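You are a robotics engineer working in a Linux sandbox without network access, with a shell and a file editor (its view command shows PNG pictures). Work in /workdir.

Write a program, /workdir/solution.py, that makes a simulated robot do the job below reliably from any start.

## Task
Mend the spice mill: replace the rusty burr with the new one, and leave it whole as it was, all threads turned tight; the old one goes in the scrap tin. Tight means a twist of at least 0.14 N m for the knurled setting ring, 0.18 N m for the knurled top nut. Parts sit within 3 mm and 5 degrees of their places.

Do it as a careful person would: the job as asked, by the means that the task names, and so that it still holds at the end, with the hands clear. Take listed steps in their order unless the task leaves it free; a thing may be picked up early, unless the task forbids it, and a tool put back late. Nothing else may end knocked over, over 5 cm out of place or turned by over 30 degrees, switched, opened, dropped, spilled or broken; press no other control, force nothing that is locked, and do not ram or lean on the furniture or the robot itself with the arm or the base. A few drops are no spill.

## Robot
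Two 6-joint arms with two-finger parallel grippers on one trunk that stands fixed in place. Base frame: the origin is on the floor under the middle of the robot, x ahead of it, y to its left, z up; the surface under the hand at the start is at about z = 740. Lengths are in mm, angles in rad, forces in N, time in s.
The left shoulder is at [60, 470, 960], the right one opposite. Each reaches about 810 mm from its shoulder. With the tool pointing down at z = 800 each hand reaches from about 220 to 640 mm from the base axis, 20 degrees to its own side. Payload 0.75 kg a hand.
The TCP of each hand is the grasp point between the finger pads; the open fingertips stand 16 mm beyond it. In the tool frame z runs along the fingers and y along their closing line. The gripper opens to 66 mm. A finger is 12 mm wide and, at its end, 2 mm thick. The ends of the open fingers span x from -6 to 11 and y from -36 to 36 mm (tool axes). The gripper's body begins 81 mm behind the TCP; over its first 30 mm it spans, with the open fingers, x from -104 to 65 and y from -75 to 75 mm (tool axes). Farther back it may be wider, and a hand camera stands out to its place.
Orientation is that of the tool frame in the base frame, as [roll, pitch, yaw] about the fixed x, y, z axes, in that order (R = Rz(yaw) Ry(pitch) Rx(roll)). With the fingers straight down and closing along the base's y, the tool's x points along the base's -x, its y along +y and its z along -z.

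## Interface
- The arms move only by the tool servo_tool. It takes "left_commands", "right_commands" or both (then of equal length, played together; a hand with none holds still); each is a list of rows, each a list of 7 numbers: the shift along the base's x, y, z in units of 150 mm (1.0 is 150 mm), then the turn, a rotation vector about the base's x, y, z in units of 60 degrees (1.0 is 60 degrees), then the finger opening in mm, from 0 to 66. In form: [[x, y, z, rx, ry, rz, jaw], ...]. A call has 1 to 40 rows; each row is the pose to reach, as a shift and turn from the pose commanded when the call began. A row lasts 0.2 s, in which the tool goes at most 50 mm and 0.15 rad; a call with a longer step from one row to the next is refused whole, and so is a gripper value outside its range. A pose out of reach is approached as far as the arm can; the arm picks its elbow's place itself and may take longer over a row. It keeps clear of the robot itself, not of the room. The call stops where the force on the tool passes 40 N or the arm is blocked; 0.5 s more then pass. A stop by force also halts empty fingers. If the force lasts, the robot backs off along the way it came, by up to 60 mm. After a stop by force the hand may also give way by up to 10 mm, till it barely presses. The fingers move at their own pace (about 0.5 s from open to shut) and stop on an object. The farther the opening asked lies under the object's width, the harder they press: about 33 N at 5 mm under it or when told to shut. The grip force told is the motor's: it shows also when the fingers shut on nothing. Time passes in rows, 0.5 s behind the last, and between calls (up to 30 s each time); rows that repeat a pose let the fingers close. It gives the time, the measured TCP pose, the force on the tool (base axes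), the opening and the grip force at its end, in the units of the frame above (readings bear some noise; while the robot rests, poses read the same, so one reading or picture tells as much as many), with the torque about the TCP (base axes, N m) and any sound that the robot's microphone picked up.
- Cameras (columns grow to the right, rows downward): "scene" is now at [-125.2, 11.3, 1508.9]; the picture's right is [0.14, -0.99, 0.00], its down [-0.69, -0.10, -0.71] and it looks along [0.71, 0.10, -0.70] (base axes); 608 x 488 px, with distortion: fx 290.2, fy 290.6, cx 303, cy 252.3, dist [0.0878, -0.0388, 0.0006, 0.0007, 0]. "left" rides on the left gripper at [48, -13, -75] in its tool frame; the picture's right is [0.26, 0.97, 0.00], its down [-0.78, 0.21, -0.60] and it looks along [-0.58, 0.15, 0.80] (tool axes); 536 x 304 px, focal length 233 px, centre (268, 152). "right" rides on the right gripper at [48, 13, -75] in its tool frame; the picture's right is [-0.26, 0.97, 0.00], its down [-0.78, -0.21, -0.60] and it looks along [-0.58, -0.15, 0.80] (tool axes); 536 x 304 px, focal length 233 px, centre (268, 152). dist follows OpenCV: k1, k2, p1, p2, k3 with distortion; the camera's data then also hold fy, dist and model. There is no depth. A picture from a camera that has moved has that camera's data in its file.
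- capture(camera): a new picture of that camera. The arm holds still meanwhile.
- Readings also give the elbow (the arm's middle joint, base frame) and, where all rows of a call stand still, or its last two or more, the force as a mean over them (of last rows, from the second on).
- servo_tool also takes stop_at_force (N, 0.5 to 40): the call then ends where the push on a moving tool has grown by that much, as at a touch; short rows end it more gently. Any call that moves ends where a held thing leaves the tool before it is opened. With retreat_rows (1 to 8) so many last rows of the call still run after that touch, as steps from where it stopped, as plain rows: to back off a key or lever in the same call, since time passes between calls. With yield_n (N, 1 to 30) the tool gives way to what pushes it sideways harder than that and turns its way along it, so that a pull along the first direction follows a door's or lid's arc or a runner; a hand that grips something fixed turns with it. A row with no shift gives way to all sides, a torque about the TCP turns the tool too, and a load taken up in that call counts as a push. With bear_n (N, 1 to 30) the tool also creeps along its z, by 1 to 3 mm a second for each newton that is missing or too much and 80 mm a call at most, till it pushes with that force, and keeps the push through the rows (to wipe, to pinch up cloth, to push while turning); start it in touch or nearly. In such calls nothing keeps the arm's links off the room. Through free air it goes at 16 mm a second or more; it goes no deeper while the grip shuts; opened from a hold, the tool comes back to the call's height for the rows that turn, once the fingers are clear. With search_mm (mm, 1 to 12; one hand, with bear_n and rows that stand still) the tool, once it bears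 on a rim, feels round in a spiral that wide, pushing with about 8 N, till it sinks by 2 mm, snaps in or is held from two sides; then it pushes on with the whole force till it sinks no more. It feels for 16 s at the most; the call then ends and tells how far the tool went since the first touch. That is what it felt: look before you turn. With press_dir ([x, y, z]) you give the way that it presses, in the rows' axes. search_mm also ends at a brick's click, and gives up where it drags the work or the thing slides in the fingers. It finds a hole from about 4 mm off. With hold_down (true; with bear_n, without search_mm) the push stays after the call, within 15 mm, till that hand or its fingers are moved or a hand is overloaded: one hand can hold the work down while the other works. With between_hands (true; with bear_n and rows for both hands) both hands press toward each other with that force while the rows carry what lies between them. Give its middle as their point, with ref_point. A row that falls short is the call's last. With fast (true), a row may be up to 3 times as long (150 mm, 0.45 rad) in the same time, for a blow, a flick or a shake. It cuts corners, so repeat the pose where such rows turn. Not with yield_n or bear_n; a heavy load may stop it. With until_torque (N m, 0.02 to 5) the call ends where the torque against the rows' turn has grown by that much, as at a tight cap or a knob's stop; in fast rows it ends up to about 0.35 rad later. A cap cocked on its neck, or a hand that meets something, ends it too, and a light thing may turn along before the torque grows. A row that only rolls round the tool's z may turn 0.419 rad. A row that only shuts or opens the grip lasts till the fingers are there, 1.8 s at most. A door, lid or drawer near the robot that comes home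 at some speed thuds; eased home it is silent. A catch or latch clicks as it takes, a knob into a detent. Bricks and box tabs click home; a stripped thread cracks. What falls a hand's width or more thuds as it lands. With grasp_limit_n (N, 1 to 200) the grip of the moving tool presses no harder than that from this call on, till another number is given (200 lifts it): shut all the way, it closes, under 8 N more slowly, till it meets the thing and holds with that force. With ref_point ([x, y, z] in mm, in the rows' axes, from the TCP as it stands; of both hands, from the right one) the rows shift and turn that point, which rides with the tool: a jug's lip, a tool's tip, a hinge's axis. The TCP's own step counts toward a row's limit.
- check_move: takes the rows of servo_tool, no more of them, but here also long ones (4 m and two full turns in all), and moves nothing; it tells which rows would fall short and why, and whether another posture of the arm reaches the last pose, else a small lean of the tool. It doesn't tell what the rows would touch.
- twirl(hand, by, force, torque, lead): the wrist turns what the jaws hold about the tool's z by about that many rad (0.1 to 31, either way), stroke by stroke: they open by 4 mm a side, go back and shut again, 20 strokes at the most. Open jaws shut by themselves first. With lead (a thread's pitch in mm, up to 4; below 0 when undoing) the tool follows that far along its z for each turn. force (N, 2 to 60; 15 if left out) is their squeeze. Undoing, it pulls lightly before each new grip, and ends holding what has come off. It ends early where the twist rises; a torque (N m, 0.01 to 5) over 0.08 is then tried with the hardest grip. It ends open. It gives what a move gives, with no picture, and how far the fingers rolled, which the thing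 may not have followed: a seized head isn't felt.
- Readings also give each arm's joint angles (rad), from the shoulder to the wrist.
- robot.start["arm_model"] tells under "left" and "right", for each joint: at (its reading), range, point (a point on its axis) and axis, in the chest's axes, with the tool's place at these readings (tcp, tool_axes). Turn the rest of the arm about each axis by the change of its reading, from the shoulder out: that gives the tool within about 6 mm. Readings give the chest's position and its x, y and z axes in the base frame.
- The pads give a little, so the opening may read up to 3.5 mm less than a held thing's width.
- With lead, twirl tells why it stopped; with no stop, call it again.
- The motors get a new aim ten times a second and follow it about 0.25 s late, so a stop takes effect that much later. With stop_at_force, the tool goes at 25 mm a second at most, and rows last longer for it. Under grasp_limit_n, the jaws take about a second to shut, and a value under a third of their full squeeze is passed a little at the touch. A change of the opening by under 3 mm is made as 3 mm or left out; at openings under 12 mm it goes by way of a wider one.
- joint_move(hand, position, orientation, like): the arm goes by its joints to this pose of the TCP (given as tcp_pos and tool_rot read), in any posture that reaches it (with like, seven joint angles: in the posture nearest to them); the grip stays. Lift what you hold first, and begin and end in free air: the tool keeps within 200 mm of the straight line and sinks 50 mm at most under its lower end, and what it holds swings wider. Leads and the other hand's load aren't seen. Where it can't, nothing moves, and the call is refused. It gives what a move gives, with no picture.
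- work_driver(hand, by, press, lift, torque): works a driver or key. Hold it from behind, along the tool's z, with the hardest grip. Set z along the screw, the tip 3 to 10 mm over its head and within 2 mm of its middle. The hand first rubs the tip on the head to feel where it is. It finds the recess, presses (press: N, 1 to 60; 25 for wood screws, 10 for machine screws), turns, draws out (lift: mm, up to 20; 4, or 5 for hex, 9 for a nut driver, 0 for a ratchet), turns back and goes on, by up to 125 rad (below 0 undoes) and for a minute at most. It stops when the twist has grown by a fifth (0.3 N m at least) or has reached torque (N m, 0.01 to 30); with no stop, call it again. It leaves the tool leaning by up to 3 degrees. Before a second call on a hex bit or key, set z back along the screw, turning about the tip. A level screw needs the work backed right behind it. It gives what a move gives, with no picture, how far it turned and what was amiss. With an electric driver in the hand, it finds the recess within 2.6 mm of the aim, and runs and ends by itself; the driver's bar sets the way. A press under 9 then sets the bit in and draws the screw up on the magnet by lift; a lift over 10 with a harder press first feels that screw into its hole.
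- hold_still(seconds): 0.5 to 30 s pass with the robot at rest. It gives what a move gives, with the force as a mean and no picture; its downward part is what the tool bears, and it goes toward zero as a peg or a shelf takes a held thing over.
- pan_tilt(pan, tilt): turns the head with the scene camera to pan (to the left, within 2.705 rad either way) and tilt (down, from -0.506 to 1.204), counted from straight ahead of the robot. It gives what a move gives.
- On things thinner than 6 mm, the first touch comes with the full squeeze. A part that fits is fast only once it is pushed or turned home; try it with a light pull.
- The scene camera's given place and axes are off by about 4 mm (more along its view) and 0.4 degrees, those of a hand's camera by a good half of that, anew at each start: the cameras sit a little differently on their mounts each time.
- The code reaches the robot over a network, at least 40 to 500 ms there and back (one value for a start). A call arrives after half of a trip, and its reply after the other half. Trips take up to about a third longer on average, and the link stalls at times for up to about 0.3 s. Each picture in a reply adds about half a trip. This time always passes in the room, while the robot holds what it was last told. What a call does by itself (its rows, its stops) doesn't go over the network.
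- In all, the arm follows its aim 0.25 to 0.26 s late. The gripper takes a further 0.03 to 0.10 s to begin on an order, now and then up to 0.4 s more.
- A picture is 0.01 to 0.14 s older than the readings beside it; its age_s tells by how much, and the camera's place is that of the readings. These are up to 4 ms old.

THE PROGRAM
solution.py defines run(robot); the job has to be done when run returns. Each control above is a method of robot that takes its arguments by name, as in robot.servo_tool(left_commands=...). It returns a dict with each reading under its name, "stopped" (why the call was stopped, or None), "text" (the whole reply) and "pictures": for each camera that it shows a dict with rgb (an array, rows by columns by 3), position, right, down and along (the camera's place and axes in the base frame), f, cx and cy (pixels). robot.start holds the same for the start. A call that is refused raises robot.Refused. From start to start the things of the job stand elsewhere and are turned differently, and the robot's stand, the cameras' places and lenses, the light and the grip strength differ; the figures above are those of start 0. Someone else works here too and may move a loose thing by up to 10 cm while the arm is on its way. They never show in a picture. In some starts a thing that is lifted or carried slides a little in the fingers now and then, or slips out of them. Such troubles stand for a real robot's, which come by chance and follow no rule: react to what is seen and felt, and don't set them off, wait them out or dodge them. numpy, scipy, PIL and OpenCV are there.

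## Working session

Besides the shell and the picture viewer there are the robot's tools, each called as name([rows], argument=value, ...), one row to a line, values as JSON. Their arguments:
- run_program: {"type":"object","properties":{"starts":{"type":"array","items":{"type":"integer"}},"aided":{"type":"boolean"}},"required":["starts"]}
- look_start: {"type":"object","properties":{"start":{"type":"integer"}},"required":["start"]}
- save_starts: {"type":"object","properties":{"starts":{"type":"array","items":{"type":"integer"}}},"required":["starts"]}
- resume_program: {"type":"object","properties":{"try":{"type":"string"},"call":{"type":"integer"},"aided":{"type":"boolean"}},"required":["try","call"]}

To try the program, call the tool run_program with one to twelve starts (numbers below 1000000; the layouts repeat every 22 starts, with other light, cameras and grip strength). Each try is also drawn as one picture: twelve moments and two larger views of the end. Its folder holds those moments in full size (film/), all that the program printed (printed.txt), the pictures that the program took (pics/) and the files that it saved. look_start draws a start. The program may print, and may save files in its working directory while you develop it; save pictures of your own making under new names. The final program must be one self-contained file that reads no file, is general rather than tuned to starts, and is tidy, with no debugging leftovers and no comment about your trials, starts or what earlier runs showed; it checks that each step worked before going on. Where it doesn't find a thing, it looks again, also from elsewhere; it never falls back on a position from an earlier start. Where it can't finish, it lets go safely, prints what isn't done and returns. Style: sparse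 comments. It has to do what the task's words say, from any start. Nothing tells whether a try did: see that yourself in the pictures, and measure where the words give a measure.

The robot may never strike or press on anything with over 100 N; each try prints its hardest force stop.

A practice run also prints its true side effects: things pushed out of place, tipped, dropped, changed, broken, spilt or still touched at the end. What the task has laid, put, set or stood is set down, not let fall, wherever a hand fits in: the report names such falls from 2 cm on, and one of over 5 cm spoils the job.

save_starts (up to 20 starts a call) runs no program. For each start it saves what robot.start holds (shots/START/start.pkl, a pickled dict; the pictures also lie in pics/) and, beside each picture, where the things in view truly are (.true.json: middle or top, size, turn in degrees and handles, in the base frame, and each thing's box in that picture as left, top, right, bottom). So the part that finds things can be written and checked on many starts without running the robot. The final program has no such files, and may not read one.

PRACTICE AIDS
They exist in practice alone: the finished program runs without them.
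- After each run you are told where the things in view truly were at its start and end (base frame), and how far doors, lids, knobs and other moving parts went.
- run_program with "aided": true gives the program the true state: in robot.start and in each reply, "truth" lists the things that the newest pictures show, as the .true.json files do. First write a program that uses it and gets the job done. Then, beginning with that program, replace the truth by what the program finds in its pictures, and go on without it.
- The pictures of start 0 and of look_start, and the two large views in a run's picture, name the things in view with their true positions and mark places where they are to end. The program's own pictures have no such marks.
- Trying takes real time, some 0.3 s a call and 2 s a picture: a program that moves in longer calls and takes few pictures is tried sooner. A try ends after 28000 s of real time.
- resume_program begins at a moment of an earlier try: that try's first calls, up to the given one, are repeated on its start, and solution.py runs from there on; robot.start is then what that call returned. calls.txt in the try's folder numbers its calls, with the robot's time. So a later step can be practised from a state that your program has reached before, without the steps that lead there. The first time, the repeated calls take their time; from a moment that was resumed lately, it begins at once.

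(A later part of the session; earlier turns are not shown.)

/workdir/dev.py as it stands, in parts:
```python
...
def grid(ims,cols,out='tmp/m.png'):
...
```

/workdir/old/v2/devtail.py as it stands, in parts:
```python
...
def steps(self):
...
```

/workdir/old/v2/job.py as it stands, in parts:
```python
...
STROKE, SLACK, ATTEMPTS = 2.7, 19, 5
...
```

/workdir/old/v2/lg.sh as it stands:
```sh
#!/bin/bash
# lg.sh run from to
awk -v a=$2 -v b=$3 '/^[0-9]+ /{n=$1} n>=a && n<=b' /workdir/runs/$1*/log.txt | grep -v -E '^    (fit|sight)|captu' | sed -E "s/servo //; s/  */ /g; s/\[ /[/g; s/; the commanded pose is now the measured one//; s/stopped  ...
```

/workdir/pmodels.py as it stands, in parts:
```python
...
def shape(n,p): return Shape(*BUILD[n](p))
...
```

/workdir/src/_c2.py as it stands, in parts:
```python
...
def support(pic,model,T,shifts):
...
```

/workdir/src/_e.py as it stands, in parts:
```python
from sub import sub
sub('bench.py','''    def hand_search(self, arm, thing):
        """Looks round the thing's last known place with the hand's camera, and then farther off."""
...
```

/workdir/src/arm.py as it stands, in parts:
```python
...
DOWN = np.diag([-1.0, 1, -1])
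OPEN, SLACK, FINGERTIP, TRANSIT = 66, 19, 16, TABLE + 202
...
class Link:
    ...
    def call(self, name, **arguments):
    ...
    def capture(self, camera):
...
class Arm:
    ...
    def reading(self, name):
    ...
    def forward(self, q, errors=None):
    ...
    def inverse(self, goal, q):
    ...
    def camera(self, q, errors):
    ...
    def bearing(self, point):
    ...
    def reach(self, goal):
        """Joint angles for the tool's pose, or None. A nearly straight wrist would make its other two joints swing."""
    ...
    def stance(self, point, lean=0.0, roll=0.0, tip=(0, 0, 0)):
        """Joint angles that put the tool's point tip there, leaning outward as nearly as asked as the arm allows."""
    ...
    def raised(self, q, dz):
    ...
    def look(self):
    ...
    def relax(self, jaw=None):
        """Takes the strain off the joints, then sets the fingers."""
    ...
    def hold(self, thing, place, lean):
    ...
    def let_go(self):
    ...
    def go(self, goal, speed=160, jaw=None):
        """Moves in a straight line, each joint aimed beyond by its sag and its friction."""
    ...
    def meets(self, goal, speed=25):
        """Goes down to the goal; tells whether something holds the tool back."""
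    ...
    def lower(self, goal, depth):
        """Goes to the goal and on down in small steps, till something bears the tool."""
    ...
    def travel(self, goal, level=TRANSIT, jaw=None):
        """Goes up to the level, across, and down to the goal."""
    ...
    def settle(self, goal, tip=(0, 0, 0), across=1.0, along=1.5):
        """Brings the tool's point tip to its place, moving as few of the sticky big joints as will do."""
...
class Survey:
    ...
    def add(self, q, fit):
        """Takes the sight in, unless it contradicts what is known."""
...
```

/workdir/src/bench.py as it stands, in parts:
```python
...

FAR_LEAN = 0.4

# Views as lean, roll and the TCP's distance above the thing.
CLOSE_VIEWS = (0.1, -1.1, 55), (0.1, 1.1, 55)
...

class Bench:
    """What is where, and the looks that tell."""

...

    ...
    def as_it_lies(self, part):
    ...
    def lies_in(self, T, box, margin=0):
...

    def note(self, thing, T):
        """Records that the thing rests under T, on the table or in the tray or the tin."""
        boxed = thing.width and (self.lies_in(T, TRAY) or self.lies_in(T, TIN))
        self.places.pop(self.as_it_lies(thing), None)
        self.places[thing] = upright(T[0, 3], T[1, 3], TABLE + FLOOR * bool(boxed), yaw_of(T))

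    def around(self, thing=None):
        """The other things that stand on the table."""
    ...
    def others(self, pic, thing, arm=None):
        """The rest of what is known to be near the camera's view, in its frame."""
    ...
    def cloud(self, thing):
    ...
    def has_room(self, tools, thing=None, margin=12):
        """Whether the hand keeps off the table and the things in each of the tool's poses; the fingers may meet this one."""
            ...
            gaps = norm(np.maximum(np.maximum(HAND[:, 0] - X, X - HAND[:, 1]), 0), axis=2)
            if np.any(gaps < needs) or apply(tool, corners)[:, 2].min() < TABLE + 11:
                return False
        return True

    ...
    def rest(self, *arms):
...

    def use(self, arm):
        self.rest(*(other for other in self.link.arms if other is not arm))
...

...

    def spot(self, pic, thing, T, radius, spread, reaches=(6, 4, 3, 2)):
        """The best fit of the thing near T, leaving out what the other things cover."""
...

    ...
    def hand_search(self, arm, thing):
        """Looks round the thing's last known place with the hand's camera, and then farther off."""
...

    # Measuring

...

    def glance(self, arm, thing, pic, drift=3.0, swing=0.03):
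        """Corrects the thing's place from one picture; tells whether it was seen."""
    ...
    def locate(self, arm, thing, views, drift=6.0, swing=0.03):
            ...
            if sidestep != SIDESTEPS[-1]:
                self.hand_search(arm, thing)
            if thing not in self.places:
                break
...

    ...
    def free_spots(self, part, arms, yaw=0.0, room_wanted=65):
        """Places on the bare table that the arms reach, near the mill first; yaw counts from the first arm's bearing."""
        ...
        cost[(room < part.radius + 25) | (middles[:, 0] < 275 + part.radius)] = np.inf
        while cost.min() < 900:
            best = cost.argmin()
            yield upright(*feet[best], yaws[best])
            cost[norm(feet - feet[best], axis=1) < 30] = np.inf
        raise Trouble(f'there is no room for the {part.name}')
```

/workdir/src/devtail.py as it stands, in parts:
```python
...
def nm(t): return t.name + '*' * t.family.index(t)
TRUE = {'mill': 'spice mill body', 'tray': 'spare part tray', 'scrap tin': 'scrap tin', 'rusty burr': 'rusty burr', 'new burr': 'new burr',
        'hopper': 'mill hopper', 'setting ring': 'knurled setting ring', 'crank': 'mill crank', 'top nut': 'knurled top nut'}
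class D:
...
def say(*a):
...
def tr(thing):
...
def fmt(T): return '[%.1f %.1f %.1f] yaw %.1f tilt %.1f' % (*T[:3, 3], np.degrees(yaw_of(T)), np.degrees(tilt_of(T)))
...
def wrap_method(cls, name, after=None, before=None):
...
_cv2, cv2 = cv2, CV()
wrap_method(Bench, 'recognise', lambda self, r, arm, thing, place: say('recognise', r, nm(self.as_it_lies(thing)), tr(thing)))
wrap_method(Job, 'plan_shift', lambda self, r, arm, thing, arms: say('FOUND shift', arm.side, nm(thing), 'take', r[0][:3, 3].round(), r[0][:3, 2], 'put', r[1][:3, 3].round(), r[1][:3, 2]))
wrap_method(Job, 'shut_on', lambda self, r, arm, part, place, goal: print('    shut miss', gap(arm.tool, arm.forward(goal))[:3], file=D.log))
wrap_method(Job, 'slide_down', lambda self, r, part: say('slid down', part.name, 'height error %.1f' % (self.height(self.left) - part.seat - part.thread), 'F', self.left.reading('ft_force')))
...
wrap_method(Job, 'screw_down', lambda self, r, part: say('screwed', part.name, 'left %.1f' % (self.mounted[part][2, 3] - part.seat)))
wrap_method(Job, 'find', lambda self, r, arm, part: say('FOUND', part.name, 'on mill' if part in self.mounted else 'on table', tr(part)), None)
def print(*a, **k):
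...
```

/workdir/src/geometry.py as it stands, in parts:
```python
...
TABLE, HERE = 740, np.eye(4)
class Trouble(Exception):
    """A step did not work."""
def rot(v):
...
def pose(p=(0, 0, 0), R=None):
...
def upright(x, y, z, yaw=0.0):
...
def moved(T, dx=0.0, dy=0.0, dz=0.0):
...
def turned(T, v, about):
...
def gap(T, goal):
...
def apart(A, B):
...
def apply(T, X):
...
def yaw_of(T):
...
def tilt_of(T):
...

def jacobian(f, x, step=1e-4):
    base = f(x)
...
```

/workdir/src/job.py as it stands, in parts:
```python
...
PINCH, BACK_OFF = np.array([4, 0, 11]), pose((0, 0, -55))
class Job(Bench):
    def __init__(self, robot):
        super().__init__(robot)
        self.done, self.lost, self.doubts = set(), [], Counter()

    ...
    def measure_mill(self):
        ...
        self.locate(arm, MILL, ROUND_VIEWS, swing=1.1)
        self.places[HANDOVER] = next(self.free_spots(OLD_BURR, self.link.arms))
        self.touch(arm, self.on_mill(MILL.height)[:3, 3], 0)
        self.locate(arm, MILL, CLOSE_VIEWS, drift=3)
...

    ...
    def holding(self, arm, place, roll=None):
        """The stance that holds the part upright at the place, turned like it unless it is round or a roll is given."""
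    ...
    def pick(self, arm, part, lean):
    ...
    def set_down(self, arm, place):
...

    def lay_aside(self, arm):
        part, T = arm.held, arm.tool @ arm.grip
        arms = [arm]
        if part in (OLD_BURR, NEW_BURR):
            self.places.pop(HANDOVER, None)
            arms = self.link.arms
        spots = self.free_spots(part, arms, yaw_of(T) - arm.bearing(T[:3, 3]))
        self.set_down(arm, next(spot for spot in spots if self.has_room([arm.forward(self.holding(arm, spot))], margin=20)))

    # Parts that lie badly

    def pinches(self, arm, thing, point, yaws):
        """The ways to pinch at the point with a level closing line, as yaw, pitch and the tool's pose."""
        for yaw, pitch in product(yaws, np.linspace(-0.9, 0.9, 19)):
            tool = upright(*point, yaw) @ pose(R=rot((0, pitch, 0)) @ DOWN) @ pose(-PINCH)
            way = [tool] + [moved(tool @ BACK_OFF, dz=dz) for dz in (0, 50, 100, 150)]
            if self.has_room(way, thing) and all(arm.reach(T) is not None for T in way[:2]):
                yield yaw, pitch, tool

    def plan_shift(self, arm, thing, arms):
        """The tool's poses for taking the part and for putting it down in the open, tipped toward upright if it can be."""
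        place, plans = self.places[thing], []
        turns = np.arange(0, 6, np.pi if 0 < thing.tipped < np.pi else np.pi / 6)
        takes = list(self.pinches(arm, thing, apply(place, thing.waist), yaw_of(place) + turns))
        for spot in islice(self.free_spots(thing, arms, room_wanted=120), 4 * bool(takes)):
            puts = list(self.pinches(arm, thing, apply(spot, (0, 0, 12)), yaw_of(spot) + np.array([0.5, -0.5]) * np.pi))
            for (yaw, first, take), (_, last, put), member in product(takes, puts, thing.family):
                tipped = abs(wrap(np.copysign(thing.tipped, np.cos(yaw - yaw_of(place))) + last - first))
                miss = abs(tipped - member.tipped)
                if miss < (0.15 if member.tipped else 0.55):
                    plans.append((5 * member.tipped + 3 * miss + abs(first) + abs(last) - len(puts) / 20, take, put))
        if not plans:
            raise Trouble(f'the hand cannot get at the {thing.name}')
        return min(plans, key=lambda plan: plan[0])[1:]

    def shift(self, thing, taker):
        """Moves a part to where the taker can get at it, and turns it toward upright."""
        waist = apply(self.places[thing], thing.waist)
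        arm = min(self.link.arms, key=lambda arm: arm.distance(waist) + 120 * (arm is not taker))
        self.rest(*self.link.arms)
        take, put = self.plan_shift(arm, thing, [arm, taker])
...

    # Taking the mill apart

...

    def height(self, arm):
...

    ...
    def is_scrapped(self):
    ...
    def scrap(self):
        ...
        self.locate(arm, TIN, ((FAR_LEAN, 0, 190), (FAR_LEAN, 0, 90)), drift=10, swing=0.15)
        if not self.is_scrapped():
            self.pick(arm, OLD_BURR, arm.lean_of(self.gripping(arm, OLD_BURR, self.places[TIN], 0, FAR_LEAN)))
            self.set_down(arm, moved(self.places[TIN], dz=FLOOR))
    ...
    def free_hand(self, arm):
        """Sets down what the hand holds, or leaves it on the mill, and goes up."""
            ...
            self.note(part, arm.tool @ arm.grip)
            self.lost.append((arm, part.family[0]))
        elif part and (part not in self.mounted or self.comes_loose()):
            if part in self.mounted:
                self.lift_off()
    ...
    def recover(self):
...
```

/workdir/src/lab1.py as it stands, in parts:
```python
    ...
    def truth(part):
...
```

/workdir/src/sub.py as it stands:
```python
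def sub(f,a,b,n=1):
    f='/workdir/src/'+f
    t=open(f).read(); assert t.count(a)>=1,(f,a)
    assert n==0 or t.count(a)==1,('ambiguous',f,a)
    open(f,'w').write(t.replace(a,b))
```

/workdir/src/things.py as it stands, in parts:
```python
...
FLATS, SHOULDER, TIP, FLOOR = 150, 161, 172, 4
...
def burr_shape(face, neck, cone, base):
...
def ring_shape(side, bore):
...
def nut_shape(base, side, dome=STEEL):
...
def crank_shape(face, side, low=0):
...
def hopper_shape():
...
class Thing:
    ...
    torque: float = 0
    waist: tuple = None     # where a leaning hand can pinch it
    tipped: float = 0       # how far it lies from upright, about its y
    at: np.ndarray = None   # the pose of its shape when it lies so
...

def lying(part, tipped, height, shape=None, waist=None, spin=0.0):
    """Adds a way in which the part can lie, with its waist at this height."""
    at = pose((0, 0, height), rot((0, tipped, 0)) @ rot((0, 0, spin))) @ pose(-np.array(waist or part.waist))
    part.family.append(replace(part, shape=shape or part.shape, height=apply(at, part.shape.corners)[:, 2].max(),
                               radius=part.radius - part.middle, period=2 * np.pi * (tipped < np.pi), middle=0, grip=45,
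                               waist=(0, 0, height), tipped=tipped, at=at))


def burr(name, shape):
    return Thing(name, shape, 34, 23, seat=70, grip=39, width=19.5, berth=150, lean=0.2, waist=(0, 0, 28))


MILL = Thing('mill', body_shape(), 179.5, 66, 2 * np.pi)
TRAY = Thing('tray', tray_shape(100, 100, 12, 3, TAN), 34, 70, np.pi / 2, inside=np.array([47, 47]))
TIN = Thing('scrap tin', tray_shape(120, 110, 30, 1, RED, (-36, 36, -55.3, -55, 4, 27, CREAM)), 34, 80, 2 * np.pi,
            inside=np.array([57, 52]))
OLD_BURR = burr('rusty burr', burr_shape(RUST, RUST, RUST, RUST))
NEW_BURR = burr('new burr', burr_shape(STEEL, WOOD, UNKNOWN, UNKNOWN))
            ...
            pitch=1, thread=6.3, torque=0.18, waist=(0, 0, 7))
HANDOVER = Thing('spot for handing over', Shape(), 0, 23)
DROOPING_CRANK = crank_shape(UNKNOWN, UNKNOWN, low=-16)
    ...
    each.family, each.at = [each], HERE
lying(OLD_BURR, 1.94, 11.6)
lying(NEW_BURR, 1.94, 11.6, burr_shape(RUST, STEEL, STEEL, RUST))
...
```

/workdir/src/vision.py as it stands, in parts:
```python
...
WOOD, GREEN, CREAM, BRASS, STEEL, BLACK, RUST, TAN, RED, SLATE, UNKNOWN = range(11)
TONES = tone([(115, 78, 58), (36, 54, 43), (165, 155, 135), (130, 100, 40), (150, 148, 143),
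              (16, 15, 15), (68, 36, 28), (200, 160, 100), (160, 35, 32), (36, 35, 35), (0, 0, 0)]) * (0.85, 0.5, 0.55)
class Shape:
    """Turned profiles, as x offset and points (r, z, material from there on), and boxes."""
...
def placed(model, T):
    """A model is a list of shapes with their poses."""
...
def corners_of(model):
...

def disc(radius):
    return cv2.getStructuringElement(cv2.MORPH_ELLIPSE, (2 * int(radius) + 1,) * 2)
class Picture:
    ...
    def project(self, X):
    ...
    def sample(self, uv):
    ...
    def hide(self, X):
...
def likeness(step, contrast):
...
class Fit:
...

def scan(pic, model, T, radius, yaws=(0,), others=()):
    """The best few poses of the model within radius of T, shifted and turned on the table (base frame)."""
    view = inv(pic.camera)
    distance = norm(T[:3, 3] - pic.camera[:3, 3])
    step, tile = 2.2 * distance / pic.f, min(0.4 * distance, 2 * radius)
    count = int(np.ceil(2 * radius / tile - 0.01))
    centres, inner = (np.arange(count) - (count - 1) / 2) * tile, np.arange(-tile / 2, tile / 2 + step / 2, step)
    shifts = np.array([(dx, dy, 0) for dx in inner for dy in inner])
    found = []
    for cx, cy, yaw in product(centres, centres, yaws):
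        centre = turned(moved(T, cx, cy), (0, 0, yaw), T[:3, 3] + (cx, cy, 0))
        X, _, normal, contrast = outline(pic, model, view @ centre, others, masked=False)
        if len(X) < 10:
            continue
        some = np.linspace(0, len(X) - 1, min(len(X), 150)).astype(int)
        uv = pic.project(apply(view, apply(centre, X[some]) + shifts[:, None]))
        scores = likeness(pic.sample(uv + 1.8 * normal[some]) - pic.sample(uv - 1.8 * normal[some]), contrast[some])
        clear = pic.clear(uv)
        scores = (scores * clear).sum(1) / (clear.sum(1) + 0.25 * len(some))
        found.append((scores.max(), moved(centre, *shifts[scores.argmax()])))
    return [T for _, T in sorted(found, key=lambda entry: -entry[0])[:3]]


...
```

```bash
cd /workdir/src; python - <<'EOF'
from sub import sub
# vision
sub('vision.py','''def scan(pic, model, T, radius, yaws=(0,), others=()):
    """The best few poses of the model within radius of T, shifted and turned on the table (base frame)."""
    view = inv(pic.camera)
    distance = norm(T[:3, 3] - pic.camera[:3, 3])
    step, tile = 2.2 * distance / pic.f, min(0.4 * distance, 2 * radius)
    count = int(np.ceil(2 * radius / tile - 0.01))
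    centres, inner = (np.arange(count) - (count - 1) / 2) * tile, np.arange(-tile / 2, tile / 2 + step / 2, step)
    shifts = np.array([(dx, dy, 0) for dx in inner for dy in inner])
    found = []
    for cx, cy, yaw in product(centres, centres, yaws):
        centre = turned(moved(T, cx, cy), (0, 0, yaw), T[:3, 3] + (cx, cy, 0))
        X, _, normal, contrast = outline(pic, model, view @ centre, others, masked=False)
        if len(X) < 10:
            continue
        some = np.linspace(0, len(X) - 1, min(len(X), 150)).astype(int)
        uv = pic.project(apply(view, apply(centre, X[some]) + shifts[:, None]))
        scores = likeness(pic.sample(uv + 1.8 * normal[some]) - pic.sample(uv - 1.8 * normal[some]), contrast[some])
        clear = pic.clear(uv)
        scores = (scores * clear).sum(1) / (clear.sum(1) + 0.25 * len(some))
        found.append((scores.max(), moved(centre, *shifts[scores.argmax()])))
    return [T for _, T in sorted(found, key=lambda entry: -entry[0])[:3]]
''','''def support(pic, model, T, shifts, others, most):
    """For each shift of the model from T (base frame): the summed likeness of its outline, its points in sight, and all."""
    view = inv(pic.camera)
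    X, _, normal, contrast = outline(pic, model, view @ T, others, masked=False)
    if len(X) < 10:
        return np.zeros(len(shifts)), np.zeros(len(shifts)), 1
    some = np.linspace(0, len(X) - 1, min(len(X), most)).astype(int)
    uv = pic.project(apply(view, apply(T, X[some]) + shifts[:, None]))
    alike = likeness(pic.sample(uv + 1.8 * normal[some]) - pic.sample(uv - 1.8 * normal[some]), contrast[some])
    clear = pic.clear(uv)
    return (alike * clear).sum(1), clear.sum(1), len(some)


def scan(pic, model, T, radius, yaws=(0,), others=()):
    """The best few poses of the model within radius of T, shifted and turned on the table (base frame)."""
    distance = norm(T[:3, 3] - pic.camera[:3, 3])
    step, tile = 2.2 * distance / pic.f, min(0.4 * distance, 2 * radius)
    count = int(np.ceil(2 * radius / tile - 0.01))
    centres, shifts = (np.arange(count) - (count - 1) / 2) * tile, grid(tile / 2, step).reshape(-1, 3)
    found = []
    for cx, cy, yaw in product(centres, centres, yaws):
        centre = turned(moved(T, cx, cy), (0, 0, yaw), T[:3, 3] + (cx, cy, 0))
        total, in_sight, points = support(pic, model, centre, shifts, others, 150)
        scores = total / (in_sight + 0.25 * points)
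        if in_sight.any():
            found.append((scores.max(), moved(centre, *shifts[scores.argmax()])))
    return [T for _, T in sorted(found, key=lambda entry: -entry[0])[:3]]


def joint_scan(sights, model, T):
    """The model's pose near T that several pictures bear out best, after its surplus of evidence and its likeness."""
    shifts = grid(36, 1.8)
    maps = np.array([support(pic, model, T, shifts.reshape(-1, 3), others, 300)[:2] for pic, others in sights])
    surplus = (maps[:, 0] - 0.33 * maps[:, 1]).reshape(-1, *shifts.shape[:2])
    surplus = sum(cv2.dilate(each, np.ones((3, 3))) + 0.01 * each for each in surplus).ravel()
    best = surplus.argmax()
    return surplus[best], 0.33 + surplus[best] / (maps[:, 1, best].sum() + 40), moved(T, *shifts.reshape(-1, 3)[best])
''')
sub('vision.py','''def disc(radius):''','''def grid(reach, step):
    line = np.arange(-reach, reach + step / 2, step)
    return np.stack(np.meshgrid(line, line, [0], indexing='ij'), -1)[:, :, 0]


def disc(radius):''')
open('vision.py','a').write('''

def patches(pic, material, radius, area, near):
    """The likeliest places for a patch of this material, radius and area with bare wood round it, near the point first."""
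    points, wood = near + grid(510, 3), bare_wood(pic)
    uv = pic.project(apply(inv(pic.camera), points))
    odd = np.float32((1 - cv2.remap(wood, np.float32(uv), None, cv2.INTER_NEAREST)) * pic.clear(uv))
    alike = likeness(pic.sample(uv) - np.median(pic.tones[wood > 0], 0), TONES[material] - TONES[WOOD]) > 0.3
    size = radius / 3 + 1.5
    within, rim = np.float32(disc(size)), np.float32(disc(size + 6) - np.pad(disc(size + 2), 4))
    score = np.tanh(cv2.filter2D(odd * alike, -1, within) * 9 / area) - 1.5 * cv2.filter2D(odd, -1, rim / rim.sum())
    score = cv2.GaussianBlur(score, (0, 0), size / 3) - norm(points - near, axis=-1) / 2000
    for _ in range(3):
        best = np.unravel_index(score.argmax(), score.shape)
        if score[best] > 0.35:
            yield upright(*points[best])
        score[norm(points - points[best], axis=-1) < radius + 20] = 0
''')
# things
sub('things.py','''    waist: tuple = None     # where a leaning hand can pinch it
''','''    patch: tuple = None     # its main material, and the radius and area that this covers when seen from afar
    waist: tuple = None     # where a leaning hand can pinch it, in its shape's frame
''')
sub('things.py','''def lying(part, tipped, height, shape=None, waist=None, spin=0.0):
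    """Adds a way in which the part can lie, with its waist at this height."""
    at = pose((0, 0, height), rot((0, tipped, 0)) @ rot((0, 0, spin))) @ pose(-np.array(waist or part.waist))
    part.family.append(replace(part, shape=shape or part.shape, height=apply(at, part.shape.corners)[:, 2].max(),
                               radius=part.radius - part.middle, period=2 * np.pi * (tipped < np.pi), middle=0, grip=45,
                               waist=(0, 0, height), tipped=tipped, at=at))


def burr(name, shape):
    return Thing(name, shape, 34, 23, seat=70, grip=39, width=19.5, berth=150, lean=0.2, waist=(0, 0, 28))
''','''def lying(part, tipped, shape=None, waist=None, spin=0.0):
    """Adds a way in which the part can lie."""
    at = pose(R=rot((0, tipped, 0)) @ rot((0, 0, spin)))
    low, high = (extreme(apply(at, part.shape.corners), 0) for extreme in (np.min, np.max))
    part.family.append(replace(part, shape=shape or part.shape, height=high[2] - low[2], middle=0, grip=65,
                               period=2 * np.pi * (tipped < np.pi), waist=waist or part.waist, tipped=tipped,
                               at=moved(at, *-(low + high)[:2] / 2, -low[2])))


def burr(name, shape, patch):
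    return Thing(name, shape, 34, 23, seat=70, grip=39, width=19.5, berth=150, lean=0.2, patch=patch, waist=(0, 0, 28))
''')
t=open('things.py').read()
a=t.index("OLD_BURR = burr("); b=t.index("HANDOVER = ")
t=t[:a]+'''OLD_BURR = burr('rusty burr', burr_shape(RUST, RUST, RUST, RUST), (RUST, 23, 700))
NEW_BURR = burr('new burr', burr_shape(STEEL, WOOD, UNKNOWN, UNKNOWN), (STEEL, 23, 350))
HOPPER = Thing('hopper', hopper_shape(), 56, 52, np.pi, seat=82, bore=43, grip=50, width=22.6, berth=160,
               patch=(CREAM, 68, 4000), waist=(0, 0, 46))
RING = Thing('setting ring', ring_shape(RUST, BLACK), 12, 18, fitted=ring_shape(BRASS, UNKNOWN), seat=138, grip=19,
             width=34.7, berth=180, pitch=1.5, thread=5, torque=0.14, patch=(BRASS, 18, 500), waist=(0, 0, 7))
CRANK = Thing('crank', crank_shape(SLATE, BLACK), 34, 52, 2 * np.pi, middle=-40, seat=150, grip=18.5, width=22, berth=180,
              patch=(BLACK, 52, 600), waist=(0, 0, 7))
NUT = Thing('top nut', nut_shape(RUST, RUST), 18.5, 13, fitted=nut_shape(STEEL, STEEL), seat=161, grip=18.5, width=24.6,
            berth=210, pitch=1, thread=6.3, torque=0.18, patch=(STEEL, 13, 250), waist=(0, 0, 7))
'''+t[b:]
t=t.replace("Shape(), 0, 23)","Shape(), 0, 35)")
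a=t.index("lying(OLD_BURR")
t=t[:a]+'''lying(OLD_BURR, 1.94)
lying(NEW_BURR, 1.94, burr_shape(RUST, STEEL, STEEL, RUST))
lying(HOPPER, 1.24, waist=(0, 50, 46))
lying(RING, np.pi / 2, ring_shape(BRASS, BLACK))
for each in -1, 1:
    lying(CRANK, 1.4, crank_shape(BLACK, BLACK), (-80, 0, 22), each * np.pi / 2)
lying(NUT, np.pi / 2, nut_shape(RUST, STEEL))
lying(NUT, np.pi, nut_shape(STEEL, RUST, RUST))
'''
open('things.py','w').write(t)

# bench
t=open('bench.py').read()
a=t.index("    def spot(self, pic"); b=t.index("    # Measuring")
t=t[:a]+'''    def hide_known(self, pic, thing):
        for other in self.around(thing):
            if other is not HANDOVER and not (thing.width and other in (TRAY, TIN)):
                pic.hide(apply(inv(pic.camera), self.cloud(other)))
        return pic

    def head_pictures(self, thing):
        self.rest(self.left, self.right)
        for pan, tilt in (0.05, 0.85), (-0.25, 0.8), (0.35, 0.8):
            self.link.call('pan_tilt', pan=pan, tilt=tilt)
            yield self.link.capture('scene')

    def candidates(self, thing):
        """Places where the head's camera may show the thing, with scores; it should have bare wood round it."""
        model, spread = self.model(thing), np.diag([8, 8, 0.1, 0.001, 0.001, 0.3]) ** 2
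        for pic in self.head_pictures(thing):
            points, room = bare_table(pic)
            self.hide_known(pic, thing)
            for _ in range(3):
                if fit := best_fit(pic, model, upright(540, 60, TABLE), spread, 400, thing.period / 2,
                                   self.others(pic, thing), (3, 2, 2)):
                    T = pic.camera @ fit.pose
                    ring = abs(norm(points - T[:3, 3], axis=1) - thing.radius - 15) < 10
                    yield fit.score * min(1, np.sum(room[ring] > 0) / (0.55 * ring.sum() + 1)), T
                    pic.hide(corners_of(placed(model, fit.pose)))

    def scene_search(self, thing):
        _, T = pick_best(self.candidates(thing), 0.65, 0.4, thing)
        if thing is MILL and self.lettering is not None:  # the bare body looks alike from all sides
            T = upright(*T[:3, 3], yaw_of(self.places[MILL]))
        self.note(thing, T)

    def hints(self, thing):
        """Places where a lost part may be: where it was, and where the head's or a hand's camera shows its like."""
        last, patch = self.places[thing], thing.patch
        near, boxes = moved(last, dz=thing.family[0].height / 2)[:3, 3], {TRAY, TIN} & set(self.places)
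        yield from (self.places[box] for box in boxes if self.lies_in(last, box))
        yield from patches(self.hide_known(next(self.head_pictures(thing)), thing), *patch, near)
        yield last
        yield from (self.places[box] for box in boxes if apart(last, self.places[box]) < 250)
        for place in last, moved(self.places[MILL], 110):
            for roll in 0, 0.9, -0.9:
                pic = self.view(self.use(self.nearest(place)), thing, place, 0.2, roll, 240)
                yield from patches(self.hide_known(pic, thing), *patch, near)

    def recognise(self, part, place):
        """Looks closely at the place; gives the likeness of the part there, the way it lies and its pose."""
        arm, place = self.use(self.nearest(place)), self.resting(part, place)
        pics = [self.view(arm, part, place, 0.1, roll, 85) for roll in (-1.1, 1.1)]
        sights = [(self.hide_known(pic, part), self.others(pic, part)) for pic in pics]
        found = [(*joint_scan(sights, self.model(member), place @ upright(0, 0, 0, yaw) @ pose((-member.middle, 0, 0))), member)
                 for member in part.family for yaw in np.arange(0, member.period + 0.01, 3.5 / part.radius)]
        return max(found, key=lambda entry: entry[0])[1:]

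    def sightings(self, thing):
        visited = []
        for place in self.hints(thing):
            within_reach = place[0, 3] > 220 and self.nearest(place).distance(place[:3, 3]) < 740
            if within_reach and all(apart(place, other) > 20 for other in visited):
                visited.append(place)
                yield self.recognise(thing.family[0], place)

    def search(self, thing):
        """Finds a thing that is not where it was."""
        if not thing.width:
            return self.scene_search(thing)
        _, T, member = pick_best(self.sightings(thing), 0.42, 0.34, thing)
        self.note(member, T)

'''+t[b:]
t=t.replace('''class Bench:
''','''def pick_best(findings, sure, least, thing):
    """The first finding whose score is sure, or else the best."""
    found = [(least,)]
    for finding in findings:
        found.append(finding)
        if finding[0] > sure:
            break
    best = max(found, key=lambda finding: finding[0])
    if len(best) == 1:
        raise Trouble(f'the {thing.name} is not to be seen')
    return best


class Bench:
''')
t=t.replace("def head_pictures(self, thing)","def head_pictures(self)").replace("self.head_pictures(thing)","self.head_pictures()")
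open('bench.py','w').write(t)
sub('bench.py','''    def note(self, thing, T):
        """Records that the thing rests under T, on the table or in the tray or the tin."""
        boxed = thing.width and (self.lies_in(T, TRAY) or self.lies_in(T, TIN))
        self.places.pop(self.as_it_lies(thing), None)
        self.places[thing] = upright(T[0, 3], T[1, 3], TABLE + FLOOR * bool(boxed), yaw_of(T))
''','''    def resting(self, thing, T):
        """The thing's pose under T, on the table or in the tray or the tin."""
        boxed = thing.width and (self.lies_in(T, TRAY) or self.lies_in(T, TIN))
        return upright(T[0, 3], T[1, 3], TABLE + FLOOR * bool(boxed), yaw_of(T))

    def note(self, thing, T):
        self.places.pop(self.as_it_lies(thing), None)
        self.places[thing] = self.resting(thing, T)
''')
sub('bench.py','''            if np.any(gaps < needs) or apply(tool, corners)[:, 2].min() < TABLE + 11:
                return False''','''            x, _, z = apply(tool, corners).T
            if np.any(gaps < needs) or np.any(z < np.where(x < PLINTH, TABLE + 70, TABLE + 11)):
                return False''')
sub('bench.py',"FAR_LEAN = 0.4\n","FAR_LEAN = 0.4\nPLINTH = 245  # the robot's own stand reaches about this far forward\n")
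sub('bench.py','''    def use(self, arm):''','''    def nearest(self, place):
        return min(self.link.arms, key=lambda arm: arm.distance(place[:3, 3]) + 80 * (arm is self.right))

    def use(self, arm):''')
sub('bench.py',"self.hand_search(arm, thing)","self.search(thing)")

# job
t=open('job.py').read()
a=t.index("    def lay_aside(self"); b=t.index("    # Taking the mill apart")
t=t[:a]+'''    def lay_aside(self, arm):
        part, T = arm.held, arm.tool @ arm.grip
        arms = [arm]
        if part in (OLD_BURR, NEW_BURR):
            self.places.pop(HANDOVER, None)
            arms = self.link.arms
        spots = self.free_spots(part, arms, yaw_of(T) - arm.bearing(T[:3, 3]))
        for margin, spot, roll in product((20, 13, 5), spots, [arm.spin] + [1.4, 0, -1.4, 0.7, -0.7] * (not part.period)):
            if self.has_room([arm.forward(self.holding(arm, spot, roll))], margin=margin):
                arm.spin = roll
                return self.set_down(arm, spot)
        raise Trouble(f'there is no room for the {part.name}')

    # Parts that lie badly

    def can_pinch(self, arm, thing, tool):
        way = [tool] + [moved(tool @ BACK_OFF, dz=dz) for dz in (0, 50, 100, 150)]
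        tips = apply(tool, [(4, side * (thing.width + SLACK) / 2, FINGERTIP) for side in (-1, 1)])
        return tips[:, 2].min() > TABLE and self.has_room(way, thing) and all(arm.reach(T) is not None for T in way[:2])

    def takes(self, arm, thing):
        """For each angle to the part's axis, the best pose of the tool for pinching its waist, after its cost."""
        x, y, z = thing.waist
        for angle in np.arange(-3.15, 3.1, 0.15):
            options = []
            for spin in np.arange(48) * np.pi / 24:
                grip = upright(x, 0, z, spin) @ pose((0, y, 0), rot((0, angle, 0)) @ DOWN) @ pose(-PINCH)
                tool = self.places[thing] @ thing.at @ grip
                repeats = sum(norm(gap(tool, tried) * (1, 1, 1, 60, 60, 60)) < 20 for tried in self.tried)
                across = 0.5 * abs(np.sin(spin)) * bool(thing.period and not thing.tipped)
                if tool[2, 2] < -0.55:
                    options.append((np.arccos(-tool[2, 2]) + 3 * abs(tool[2, 1]) + across + 2 * repeats, tool))
            yield from islice((option for option in by_cost(options) if self.can_pinch(arm, thing, option[1])), 1)

    def plans(self, arm, thing, taker):
        """Ways to take the part and put it down in the open, tipped toward upright if it can be, best first."""
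        part, lie, plans = thing.family[0], self.places[thing] @ thing.at, []
        takes = list(self.takes(arm, thing))
        self.link.call('pan_tilt', pan=0.05, tilt=0.85)
        spots = self.free_spots(replace(part, middle=0), [arm, taker], room_wanted=120)[:5]
        for (cost, take), yaw, pitch in product(takes, np.arange(8) * np.pi / 4, np.linspace(-0.9, 0.9, 13)):
            put = pose(R=rot((0, 0, yaw)) @ rot((0, pitch, 0)) @ DOWN)
            T = put @ inv(take) @ lie
            X = apply(T, part.shape.corners)
            foot = np.r_[(X.min(0) + X.max(0))[:2] / 2, X[:, 2].min()]
            for member, (rank, spot) in product(part.family, enumerate(spots)):
                miss = abs(tilt_of(T) - member.tipped)
                if miss < (0.15 if member.tipped else 0.5):
                    plans.append((cost + abs(pitch) + 5 * member.tipped + 4 * miss + rank / 20, take,
                                  moved(put, *spot[:3, 3] - foot)))
        return ((take, put) for _, take, put in by_cost(plans) if self.can_pinch(arm, thing, put))

    def shift(self, thing, taker):
        """Moves a part to where the taker can get at it, and turns it toward upright."""
        place = self.places[thing]
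        self.rest(*self.link.arms)
        for arm in sorted(self.link.arms, key=lambda arm: arm.distance(place[:3, 3]) + 120 * (arm is not taker)):
            if plan := next(self.plans(arm, thing, taker), None):
                self.carry(arm, thing, *plan)
                return self.search(thing)
        self.search(thing)
        raise Trouble(f'the hand cannot get at the {thing.name}')

    def carry(self, arm, thing, take, put):
        self.tried.append(take)
        back = inv(self.places[thing])
        arm.travel(arm.reach(take @ BACK_OFF), jaw=thing.width + SLACK + 4)
        self.glance(arm, thing, arm.look(), drift=5, swing=0.06)
        take = self.places[thing] @ back @ take
        goal = arm.inverse(take, arm.q)
        if not arm.meets(arm.inverse(take @ pose((0, 0, -8)), arm.q), 40):
            arm.go(goal, 30)
            arm.settle(goal, PINCH)
            arm.relax(jaw=0)
            if arm.reading('opening') > (1 if thing.waist[1] else thing.width - 6):
                arm.hold(thing, self.places[thing], None)
            else:
                arm.relax(thing.width + SLACK)
        arm.go(arm.inverse(take @ BACK_OFF, arm.q), 80)
        if arm.held:
            goal = arm.raised(arm.reach(put), 14)
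            arm.travel(goal)
            arm.lower(goal, 35)
            self.note(thing, arm.tool @ arm.grip)
            arm.let_go()
            arm.go(arm.inverse(arm.tool @ BACK_OFF, arm.q), 80)

'''+t[b:]
open('job.py','w').write(t)
sub('job.py',"self.done, self.lost, self.doubts = set(), [], Counter()","self.done, self.fallen, self.lost, self.tried, self.doubts = set(), set(), [], [], Counter()")
sub('job.py',"        self.hand_search(arm, thing)\n","        self.search(thing)\n")
sub('job.py',"        self.places[HANDOVER] = next(self.free_spots(OLD_BURR, self.link.arms))\n","        for spot in self.free_spots(OLD_BURR, self.link.arms)[:1]:\n            self.places[HANDOVER] = spot\n")
sub('job.py',"            self.lost.append((arm, part.family[0]))\n","            self.lost.append((arm, part.family[0]))\n            self.fallen.add(part.family[0])\n")
sub('job.py','''        if not self.is_scrapped():
            self.pick(''','''        if OLD_BURR in self.fallen or not self.is_scrapped():
            self.fallen.discard(OLD_BURR)
            self.pick(''')
sub('bench.py','''        while cost.min() < 900:
            best = cost.argmin()
            yield upright(*feet[best], yaws[best])
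            cost[norm(feet - feet[best], axis=1) < 30] = np.inf
        raise Trouble(f'there is no room for the {part.name}')
''','''        spots = []
        while cost.min() < 900 and len(spots) < 20:
            best = cost.argmin()
            spots.append(upright(*feet[best], yaws[best]))
            cost[norm(feet - feet[best], axis=1) < 30] = np.inf
        return spots
''')
sub('geometry.py','''def jacobian(''','''def by_cost(entries):
    return sorted(entries, key=lambda entry: entry[0])


def jacobian(''')
EOF
grep -n "thing.waist\|\.spot(\|hand_search\|islice" *.py | grep -v '^_'; ./lg.sh 038_start30 205 220
```

```text
devtail.py:70:wrap_method(Bench, 'hand_search', lambda self, r, arm, thing: say('hand search', nm(self.as_it_lies(thing)), fmt(self.places[self.as_it_lies(thing)]), tr(thing)))
geometry.py:5:from itertools import islice, product
job.py:159:        x, y, z = thing.waist
job.py:169:            yield from islice((option for option in by_cost(options) if self.can_pinch(arm, thing, option[1])), 1)
job.py:211:            if arm.reading('opening') > (1 if thing.waist[1] else thing.width - 6):
205 357.1 l 3 p [520.5 175.9 922.6] j6 -2.67 F [-0.6 0.6 -0.2] Tz -0.03 o 43.5
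206 358.3 l 3 p [521.8 174.5 924.4] j6 -2.67 F [4.1 -2.4 0.3] Tz 0.0 o 43.5
207 360.0 l 2 p [521.9 174. 922.6] j6 -2.67 F [-0.6 -0.1 0.1] Tz 0.06 o 5.2
208 361.2 l 2 p [522.8 174.3 919.9] j6 -2.67 F [1.3 -0.7 1.1] Tz -0.01 o 43.2
209 362.4 l 3 p [521.5 174.8 920.4] j6 -2.67 F [-1.2 0.2 -1.4] Tz 0.0 o 43.2
210 363.6 l 3 p [522.2 175.3 922. ] j6 -2.68 F [-2.8 1.8 0.6] Tz 0.0 o 43.2
211 364.8 l 3 p [522.9 174.2 921.1] j6 -2.68 F [2.6 -1.8 0.9] Tz -0.02 o 43.2
212 370.6 l 2 p [522.3 170.8 919.9] j6 -2.68 F [0.9 -0.2 -0.6] Tz 0.01 o 11.9
213 371.8 l 2 p [523.1 171.2 916.4] j6 -2.68 F [3.2 -1.2 0.1] Tz -0.01 o 43.9
214 373.1 l 3 p [521.5 173.8 920.3] j6 -2.68 F [4.6 -2.5 0.3] Tz -0.01 o 43.9
215 374.3 l 3 p [521.3 176.3 916. ] j6 -2.67 F [-3.8 2. -0.4] Tz -0.03 o 43.9
216 375.5 l 3 p [522.1 175.1 918.6] j6 -2.67 F [3.7 -1.3 0. ] Tz 0.02 o 43.9
217 377.2 l 2 p [522.3 175.1 915.9] j6 -2.67 F [0.9 -1.8 -0.2] Tz 0.02 o 22.0
 shut miss [-0.77 -1.3 9.88]
218 380.4 l 15 p [510.5 169. 915.4] j6 1.15 F [-0.8 0.6 2.2] Tz 0.07 o 0.0 STOP11: the held thing left the tool
 * #218 380s > STOP11: the held thing left the tool
219 381.1 anchor p [509.9 169.3 915.4] j6 1.15 F [-0.2 -0.6 -0.3] Tz -0.04 o 0.0
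 * #219 381s PRINT Trying to take off the top nut: the top nut left the fingers.
 * #219 381s == step 3 take off the top nut wall 622
220 382.4 l 2 p [509.4 169.8 915.5] j6 1.15 F [-1.2 1.1 -0.8] Tz -0.02 o 19.0
```

```bash
cd /workdir/src; ./lg.sh 038_start30 178 205 150; grep -B3 -A8 "left the fingers" ../runs/042_start44/out.txt | cut -c1-170 | head -30
```

```text
178 312.0 l 3 p [522.8 174.3 921.1] j6 -2.66 F [-3.1 2.7 -1. ] Tz -0.02 o 43.2
179 313.2 l 3 p [522.5 174.1 923.5] j6 -2.66 F [4. -2.2 1. ] Tz 0.01 o 43.2
180 314.4 l 2 p [522.6 175. 921. ] j6 -2.66 F [-0.1 -0.1 0.6] Tz 0.08 o 5.2
181 315.6 l 2 p [522.8 175.6 915.8] j6 -2.66 F [4.3 -1.9 0.2] Tz 0.0 o 43.2
182 316.8 l 3 p [521.1 174.4 917.3] j6 -2.67 F [-4.8 2.1 -1.4] Tz 0.05 o 43.2
183 318.0 l 3 p [522.2 173.3 918.7] j6 -2.67 F [0.6 0.1 -0.8] Tz 0.0 o 43.2
184 323.8 l 2 p [522.4 171.2 918.4] j6 -2.67 F [3.7 -2.3 1.7] Tz 0.05 o 12.5
185 325.0 l 2 p [522.4 171.2 918.4] j6 -2.67 F [1. -0.2 -0.4] Tz 0.03 o 43.5
 * #185 325s PRINT Trying to take off the top nut: the fingers missed the top nut.
 * #185 325s == step 3 take off the top nut wall 532
186 326.2 l 2 p [522.4 171.3 918.5] j6 -2.67 F [0.3 0.4 0. ] Tz 0.01 o 62.5
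187 327.6 l 3 p [522. 172.3 955.4] j6 -2.67 F [-4.7 2.8 -0.7] Tz 0.01 o 62.5
188 328.4 r 1 p [335.8 -400.9 1049.7] j6 -0.01 F [0.2 0. -0.2] Tz 0.02 o 66.0
189 330.1 l 5 p [522.5 172.1 955.9] j6 -1.10 F [-1.4 0.7 -0.3] Tz 0.0 o 62.5
190 332.0 l 4 p [518.7 192.7 971.4] j6 -1.09 F [4.1 -3. 0.6] Tz -0.03 o 65.5
192 334.9 l 6 p [519.6 191.8 971.1] j6 1.14 F [3.5 -2.9 0.6] Tz -0.05 o 65.5
193 336.0 l 2 p [504.2 167.7 974.7] j6 1.15 F [3.5 -2.6 -0.8] Tz -0.06 o 65.5
 * #194 336s located mill [522.5 173.7 740.0] yaw -108.1 TRUE#194 [523.0, 166.0] foot 740.0 yaw -109.0 tilt 0 rel opper 0 ring 0 crank -1 p nut 90
 * #194 336s measure hopper like 0.62 [0.1 0.2 81.8] yaw -1.2 tilt 0.1 TRUE#194 [523.0, 165.0] foot 822.0 yaw -109.0 tilt 0
195 342.9 l 8 p [417.5 208.4 956. ] j6 0.33 F [3. -1.5 1.1] Tz 0.04 o 65.5
196 344.5 l 5 p [417.1 207.8 878. ] j6 0.34 F [0. 0.5 0.1] Tz 0.02 o 65.5
 * #197 344s inspected [522.5 173.7 740.0] yaw -109.2 hopper -0.1 crank 1.0 match 0.94 TRUE#197 [523.0, 166.0] foot 740.0 yaw -109.0 tilt 0 rel opper 
198 346.3 l 4 p [416.7 207.2 956.9] j6 0.34 F [-1. 0.1 -2.4] Tz -0.01 o 65.5
199 348.5 l 8 p [420.2 207.5 960.9] j6 -2.66 F [2.3 -1.8 -0.9] Tz 0.0 o 65.5
200 351.3 l 8 p [520.4 175.3 956.5] j6 -2.68 F [-5.1 1.2 -0.5] Tz -0.01 o 43.5
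201 352.5 l 3 p [519.9 175.4 926.1] j6 -2.67 F [1.7 -1.1 1.1] Tz -0.06 o 43.5
202 353.5 l 2 p [520.7 175. 924.5] j6 -2.67 F [-3.9 2.5 -0.3] Tz 0.0 o 43.5
203 354.7 l 3 p [521.9 174. 927.6] j6 -2.67 F [4.1 -2.6 0.3] Tz 0.01 o 43.5
204 355.9 l 3 p [520.1 173.9 920.4] j6 -2.67 F [2.3 -0.5 0.8] Tz 0.0 o 43.5
205 357.1 l 3 p [520.5 175.9 922.6] j6 -2.67 F [-0.6 0.6 -0.2] Tz -0.03 o 43.5
#159 317s spot top nut [405.0 430.0 740.0] yaw -178.8 tilt 0.0
#161 322s > heard: thud
#161 322s > stopped in row 6 (left hand): the held thing left the tool; the commanded pose is now the measured one
#162 323s PRINT Trying to take off the top nut: the top nut left the fingers.
#162 323s == step 3 take off the top nut wall 471
#173 339s recognise True top nut TRUE#173 [412.0, 442.0] foot 740.0 yaw 151.0 tilt 0
#173 339s hand search top nut [405.3 443.3 740.0] yaw -0.0 tilt 0.0 TRUE#173 [412.0, 442.0] foot 740.0 yaw 151.0 tilt 0
#173 339s FOUND top nut on table TRUE#173 [412.0, 442.0] foot 740.0 yaw 151.0 tilt 0
#173 339s == step 4 take off the crank wall 489
#180 353s located mill [501.6 243.7 740.0] yaw -152.4 tilt 0.0 TRUE#180 [511.0, 243.0] foot 740.0 yaw -152.0 tilt 0 rel opper 0  ring 0 crank 0
#184 363s inspected [501.6 243.7 740.0] yaw -153.0 tilt 0.0 hopper -5.2 crank 0.3 match 0.77 TRUE#184 [511.0, 243.0] foot 740.0 yaw -152.0 tilt 0 rel opper 0  ring 0 cran
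#194 378s spot crank [292.5 246.2 740.0] yaw -159.8 tilt 0.0
```

```bash
cd /workdir/src; python - <<'EOF'
from sub import sub
sub('devtail.py',"""wrap_method(Bench, 'hand_search', lambda self, r, arm, thing: say('hand search',""","""wrap_method(Bench, 'search', lambda self, r, thing: say('FOUND search',""")
sub('devtail.py',"""wrap_method(Bench, 'recognise', lambda self, r, arm, thing, place: say('recognise', r, nm(self.as_it_lies(thing)), tr(thing)))
wrap_method(Job, 'plan_shift', lambda self, r, arm, thing, arms: say('FOUND shift', arm.side, nm(thing), 'take', r[0][:3, 3].round(), r[0][:3, 2], 'put', r[1][:3, 3].round(), r[1][:3, 2]))
""","""wrap_method(Bench, 'recognise', lambda self, r, thing, place: say('recognise', '%.2f' % r[0], nm(r[2]), 'hint', place[:2, 3].round(), fmt(r[1]), tr(thing)))
wrap_method(Job, 'carry', None, lambda self, arm, thing, *r: say('FOUND shift', arm.side, nm(thing), 'take', r[0][:3, 3].round(), r[0][:3, 2], 'side %.2f' % r[0][2, 1], 'put', r[1][:3, 3].round(), r[1][:3, 2], 'tilt %.0f' % np.degrees(tilt_of(r[1] @ inv(r[0]) @ self.places[thing] @ thing.at))))
""")
sub('devtail.py',"""lambda self, r, arm, part: say('FOUND', part.name, 'on mill' if part in self.mounted else 'on table', tr(part)), None)""","""lambda self, r, arm, part: part in self.mounted and say('FOUND', part.name, 'on mill', tr(part)), None)""")
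EOF
cat > lab2.py <<'EOF'
def lab(job, parts, rounds):
    rng = np.random.default_rng(int(job.places[MILL][0, 3] * 10))
    arm = job.left
    def take(part):
        for k in range(3):
            try:
                job.recover(); job.pick(arm, part, part.lean); arm.look()
                t = D.truth[TRUE[part.name]][1]
                say('LAB', 'OK' if t['tilt'] < 20 and t['centre'][2] > 850 else 'BAD', part.name, 'tries', k + 1, t['tilt'])
                return True
            except Exception as e:
                say('PRINT lab', part.name, repr(e)); traceback.print_exc(file=D.log)
        say('LAB FAILED', part.name, tr(part)); job.lost.clear()
        with suppress(Exception): job.free_hand(arm)
        job.lost.clear()
    def cycle(part):
        if not arm.held and not take(part): return False
        spots = job.free_spots(replace(part, middle=0), [arm], room_wanted=90)
        spot = spots[rng.integers(min(4, len(spots)))]
        p = spot[:3, 3] + (0, 0, rng.uniform(100, 160))
        arm.travel(arm.stance(p, rng.uniform(0.6, 0.9), rng.uniform(-2.5, 2.5)))
        arm.relax(jaw=OPEN)
        with suppress(Trouble): arm.relax(jaw=0)
        job.link.call('capture', camera='scene'); t = D.truth[TRUE[part.name]][1]
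        say('LAB dropped', part.name, t['centre'], t['tilt'])
        return take(part)
    for round_ in range(rounds):
        for part in list(parts):
            try:
                if cycle(part): job.lay_aside(arm)
                else: parts.remove(part)
            except Exception as e:
                say('PRINT lab2', part.name, repr(e)); traceback.print_exc(file=D.log)
                with suppress(Exception): job.recover()
_att = Job.attempt
def att(self, step, name, after_failure):
    i = list(self.steps()).index(step)
    if i == 8 and not after_failure: lab(self, [OLD_BURR], 1)
    if i == 10: lab(self, [NUT, CRANK, NEW_BURR], 2); lab(self, [HOPPER], 1); raise SystemExit
    return _att(self, step, name, after_failure)
Job.attempt = att
EOF
cd /workdir; python src/build.py dev STOP=9 "RESUME='/workdir/runs/041_start52/snap_0324_fail07.pkl'" "
_work=Job.work
def work(self): self.fallen,self.tried=set(),[]; _work(self)
Job.work=work" "LOUD=('PRINT','ERROR','FOUND','recog','NOT')"
```

```text
1901 lines
```

resume_program(try="041_start52", call=324, aided=true)

```text
start 52: the program ran to its end; ended at 993 s after 213 calls; force stops 0; side effects: none; picture: runs/043_start52/film.png
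truly, at the start (base frame, mm): spice mill body middle [523.0, 166.0, 826.0], turned -109.0 degrees; new burr middle [409.0, -59.0, 761.0], turned -99.0 degrees; mill hopper middle [523.0, 166.0, 850.0], turned -109.0 degrees; mill crank middle [537.0, 203.0, 907.0], turned -109.0 degrees; knurled setting ring middle [523.0, 166.0, 884.0], turned -109.0 degrees; knurled top nut middle [523.0, 166.0, 910.0], turned -109.0 degrees; rusty burr middle [523.0, 166.0, 827.0], turned -109.0 degrees; scrap tin top [606.0, -135.0, 744.0], turned -103.0 degrees; spare part tray middle [409.0, -59.0, 746.0], turned -99.0 degrees
truly, at the end (base frame, mm): spice mill body middle [523.0, 166.0, 826.0], turned -109.0 degrees; new burr middle [409.0, -59.0, 761.0], turned -99.0 degrees; mill hopper middle [380.0, 437.0, 768.0], turned -80.0 degrees; mill crank middle [362.0, 256.0, 756.0], turned -111.0 degrees; knurled setting ring middle [569.0, 340.0, 746.0], turned 57.0 degrees; knurled top nut middle [452.0, 363.0, 749.0], turned -162.0 degrees; rusty burr middle [610.0, -134.0, 761.0], turned 100.0 degrees; scrap tin top [606.0, -135.0, 744.0], turned -103.0 degrees; scrap tin middle [606.0, -135.0, 755.0], turned -103.0 degrees; spare part tray middle [409.0, -59.0, 746.0], turned -99.0 degrees; small yellow t-shirt middle [562.0, 541.0, 774.0], its own corners (two of the hem, then the upper outer ends) [[562.0, 472.0, 742.0], [562.0, 529.0, 741.0], [656.0, 570.0, 741.0], [480.0, 482.0, 745.0]], the middle of its top edge [567.0, 632.0, 741.0], 21% lying open; spice mill leaflet middle [757.0, 186.0, 873.0], turned -84.0 degrees
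#335 615s recognise 0.70 rusty burr* hint [341. 136.] [344.3 130.9 740.0] yaw -115.9 tilt 0.0 TRUE#335 [342.0, 126.0] foot 721.0 yaw -163.0 tilt 111
#335 615s FOUND search rusty burr* [344.3 130.9 740.0] yaw -115.9 tilt 0.0 TRUE#335 [342.0, 126.0] foot 721.0 yaw -163.0 tilt 111
#348 643s FOUND shift left rusty burr* take [341. 123. 763.] [-0.   -0.01 -1.  ] side 0.00 put [401.  75. 763.] [ 0.  0. -1.] tilt 112
#352 651s NOT sighted rusty burr like 0.26
#377 695s recognise 0.58 rusty burr* hint [416.  78.] [410.2 75.8 740.0] yaw -176.9 tilt 0.0 TRUE#377 [406.0, 72.0] foot 721.0 yaw 130.0 tilt 111
#377 695s FOUND search rusty burr* [410.2 75.8 740.0] yaw -176.9 tilt 0.0 TRUE#377 [406.0, 72.0] foot 721.0 yaw 130.0 tilt 111
#381 706s FOUND shift left rusty burr* take [388.  75. 759.] [ 0.56  0.03 -0.83] side 0.00 put [296. 121. 785.] [-0.55 -0.55 -0.62] tilt 26
#385 716s NOT sighted rusty burr like 0.35
#412 764s recognise 0.78 rusty burr hint [279. 118.] [293.5 118.2 740.0] yaw 0.0 tilt 0.0 TRUE#412 [290.0, 117.0] foot 740.0 yaw 67.0 tilt 0
#412 764s FOUND search rusty burr [293.5 118.2 740.0] yaw 0.0 tilt 0.0 TRUE#412 [290.0, 117.0] foot 740.0 yaw 67.0 tilt 0
#419 783s NOT sighted rusty burr like 0.30
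#433 804s PRINT Trying to put the rusty burr in the scrap tin: the fingers missed the rusty burr.
#451 837s NOT sighted rusty burr like 0.33
#463 856s PRINT Trying to put the rusty burr in the scrap tin: the fingers missed the rusty burr.
#480 888s NOT sighted rusty burr like 0.31
#486 900s FOUND shift left rusty burr take [320. 162. 779.] [ 0.  0. -1.] side 0.00 put [399.  95. 779.] [ 0.  0. -1.] tilt 0
#514 950s recognise 0.68 rusty burr hint [385. 100.] [394.2 94.9 740.0] yaw 0.0 tilt 0.0 TRUE#514 [391.0, 93.0] foot 740.0 yaw 131.0 tilt 0
#514 950s FOUND search rusty burr [394.2 94.9 740.0] yaw 0.0 tilt 0.0 TRUE#514 [391.0, 93.0] foot 740.0 yaw 131.0 tilt 0
```

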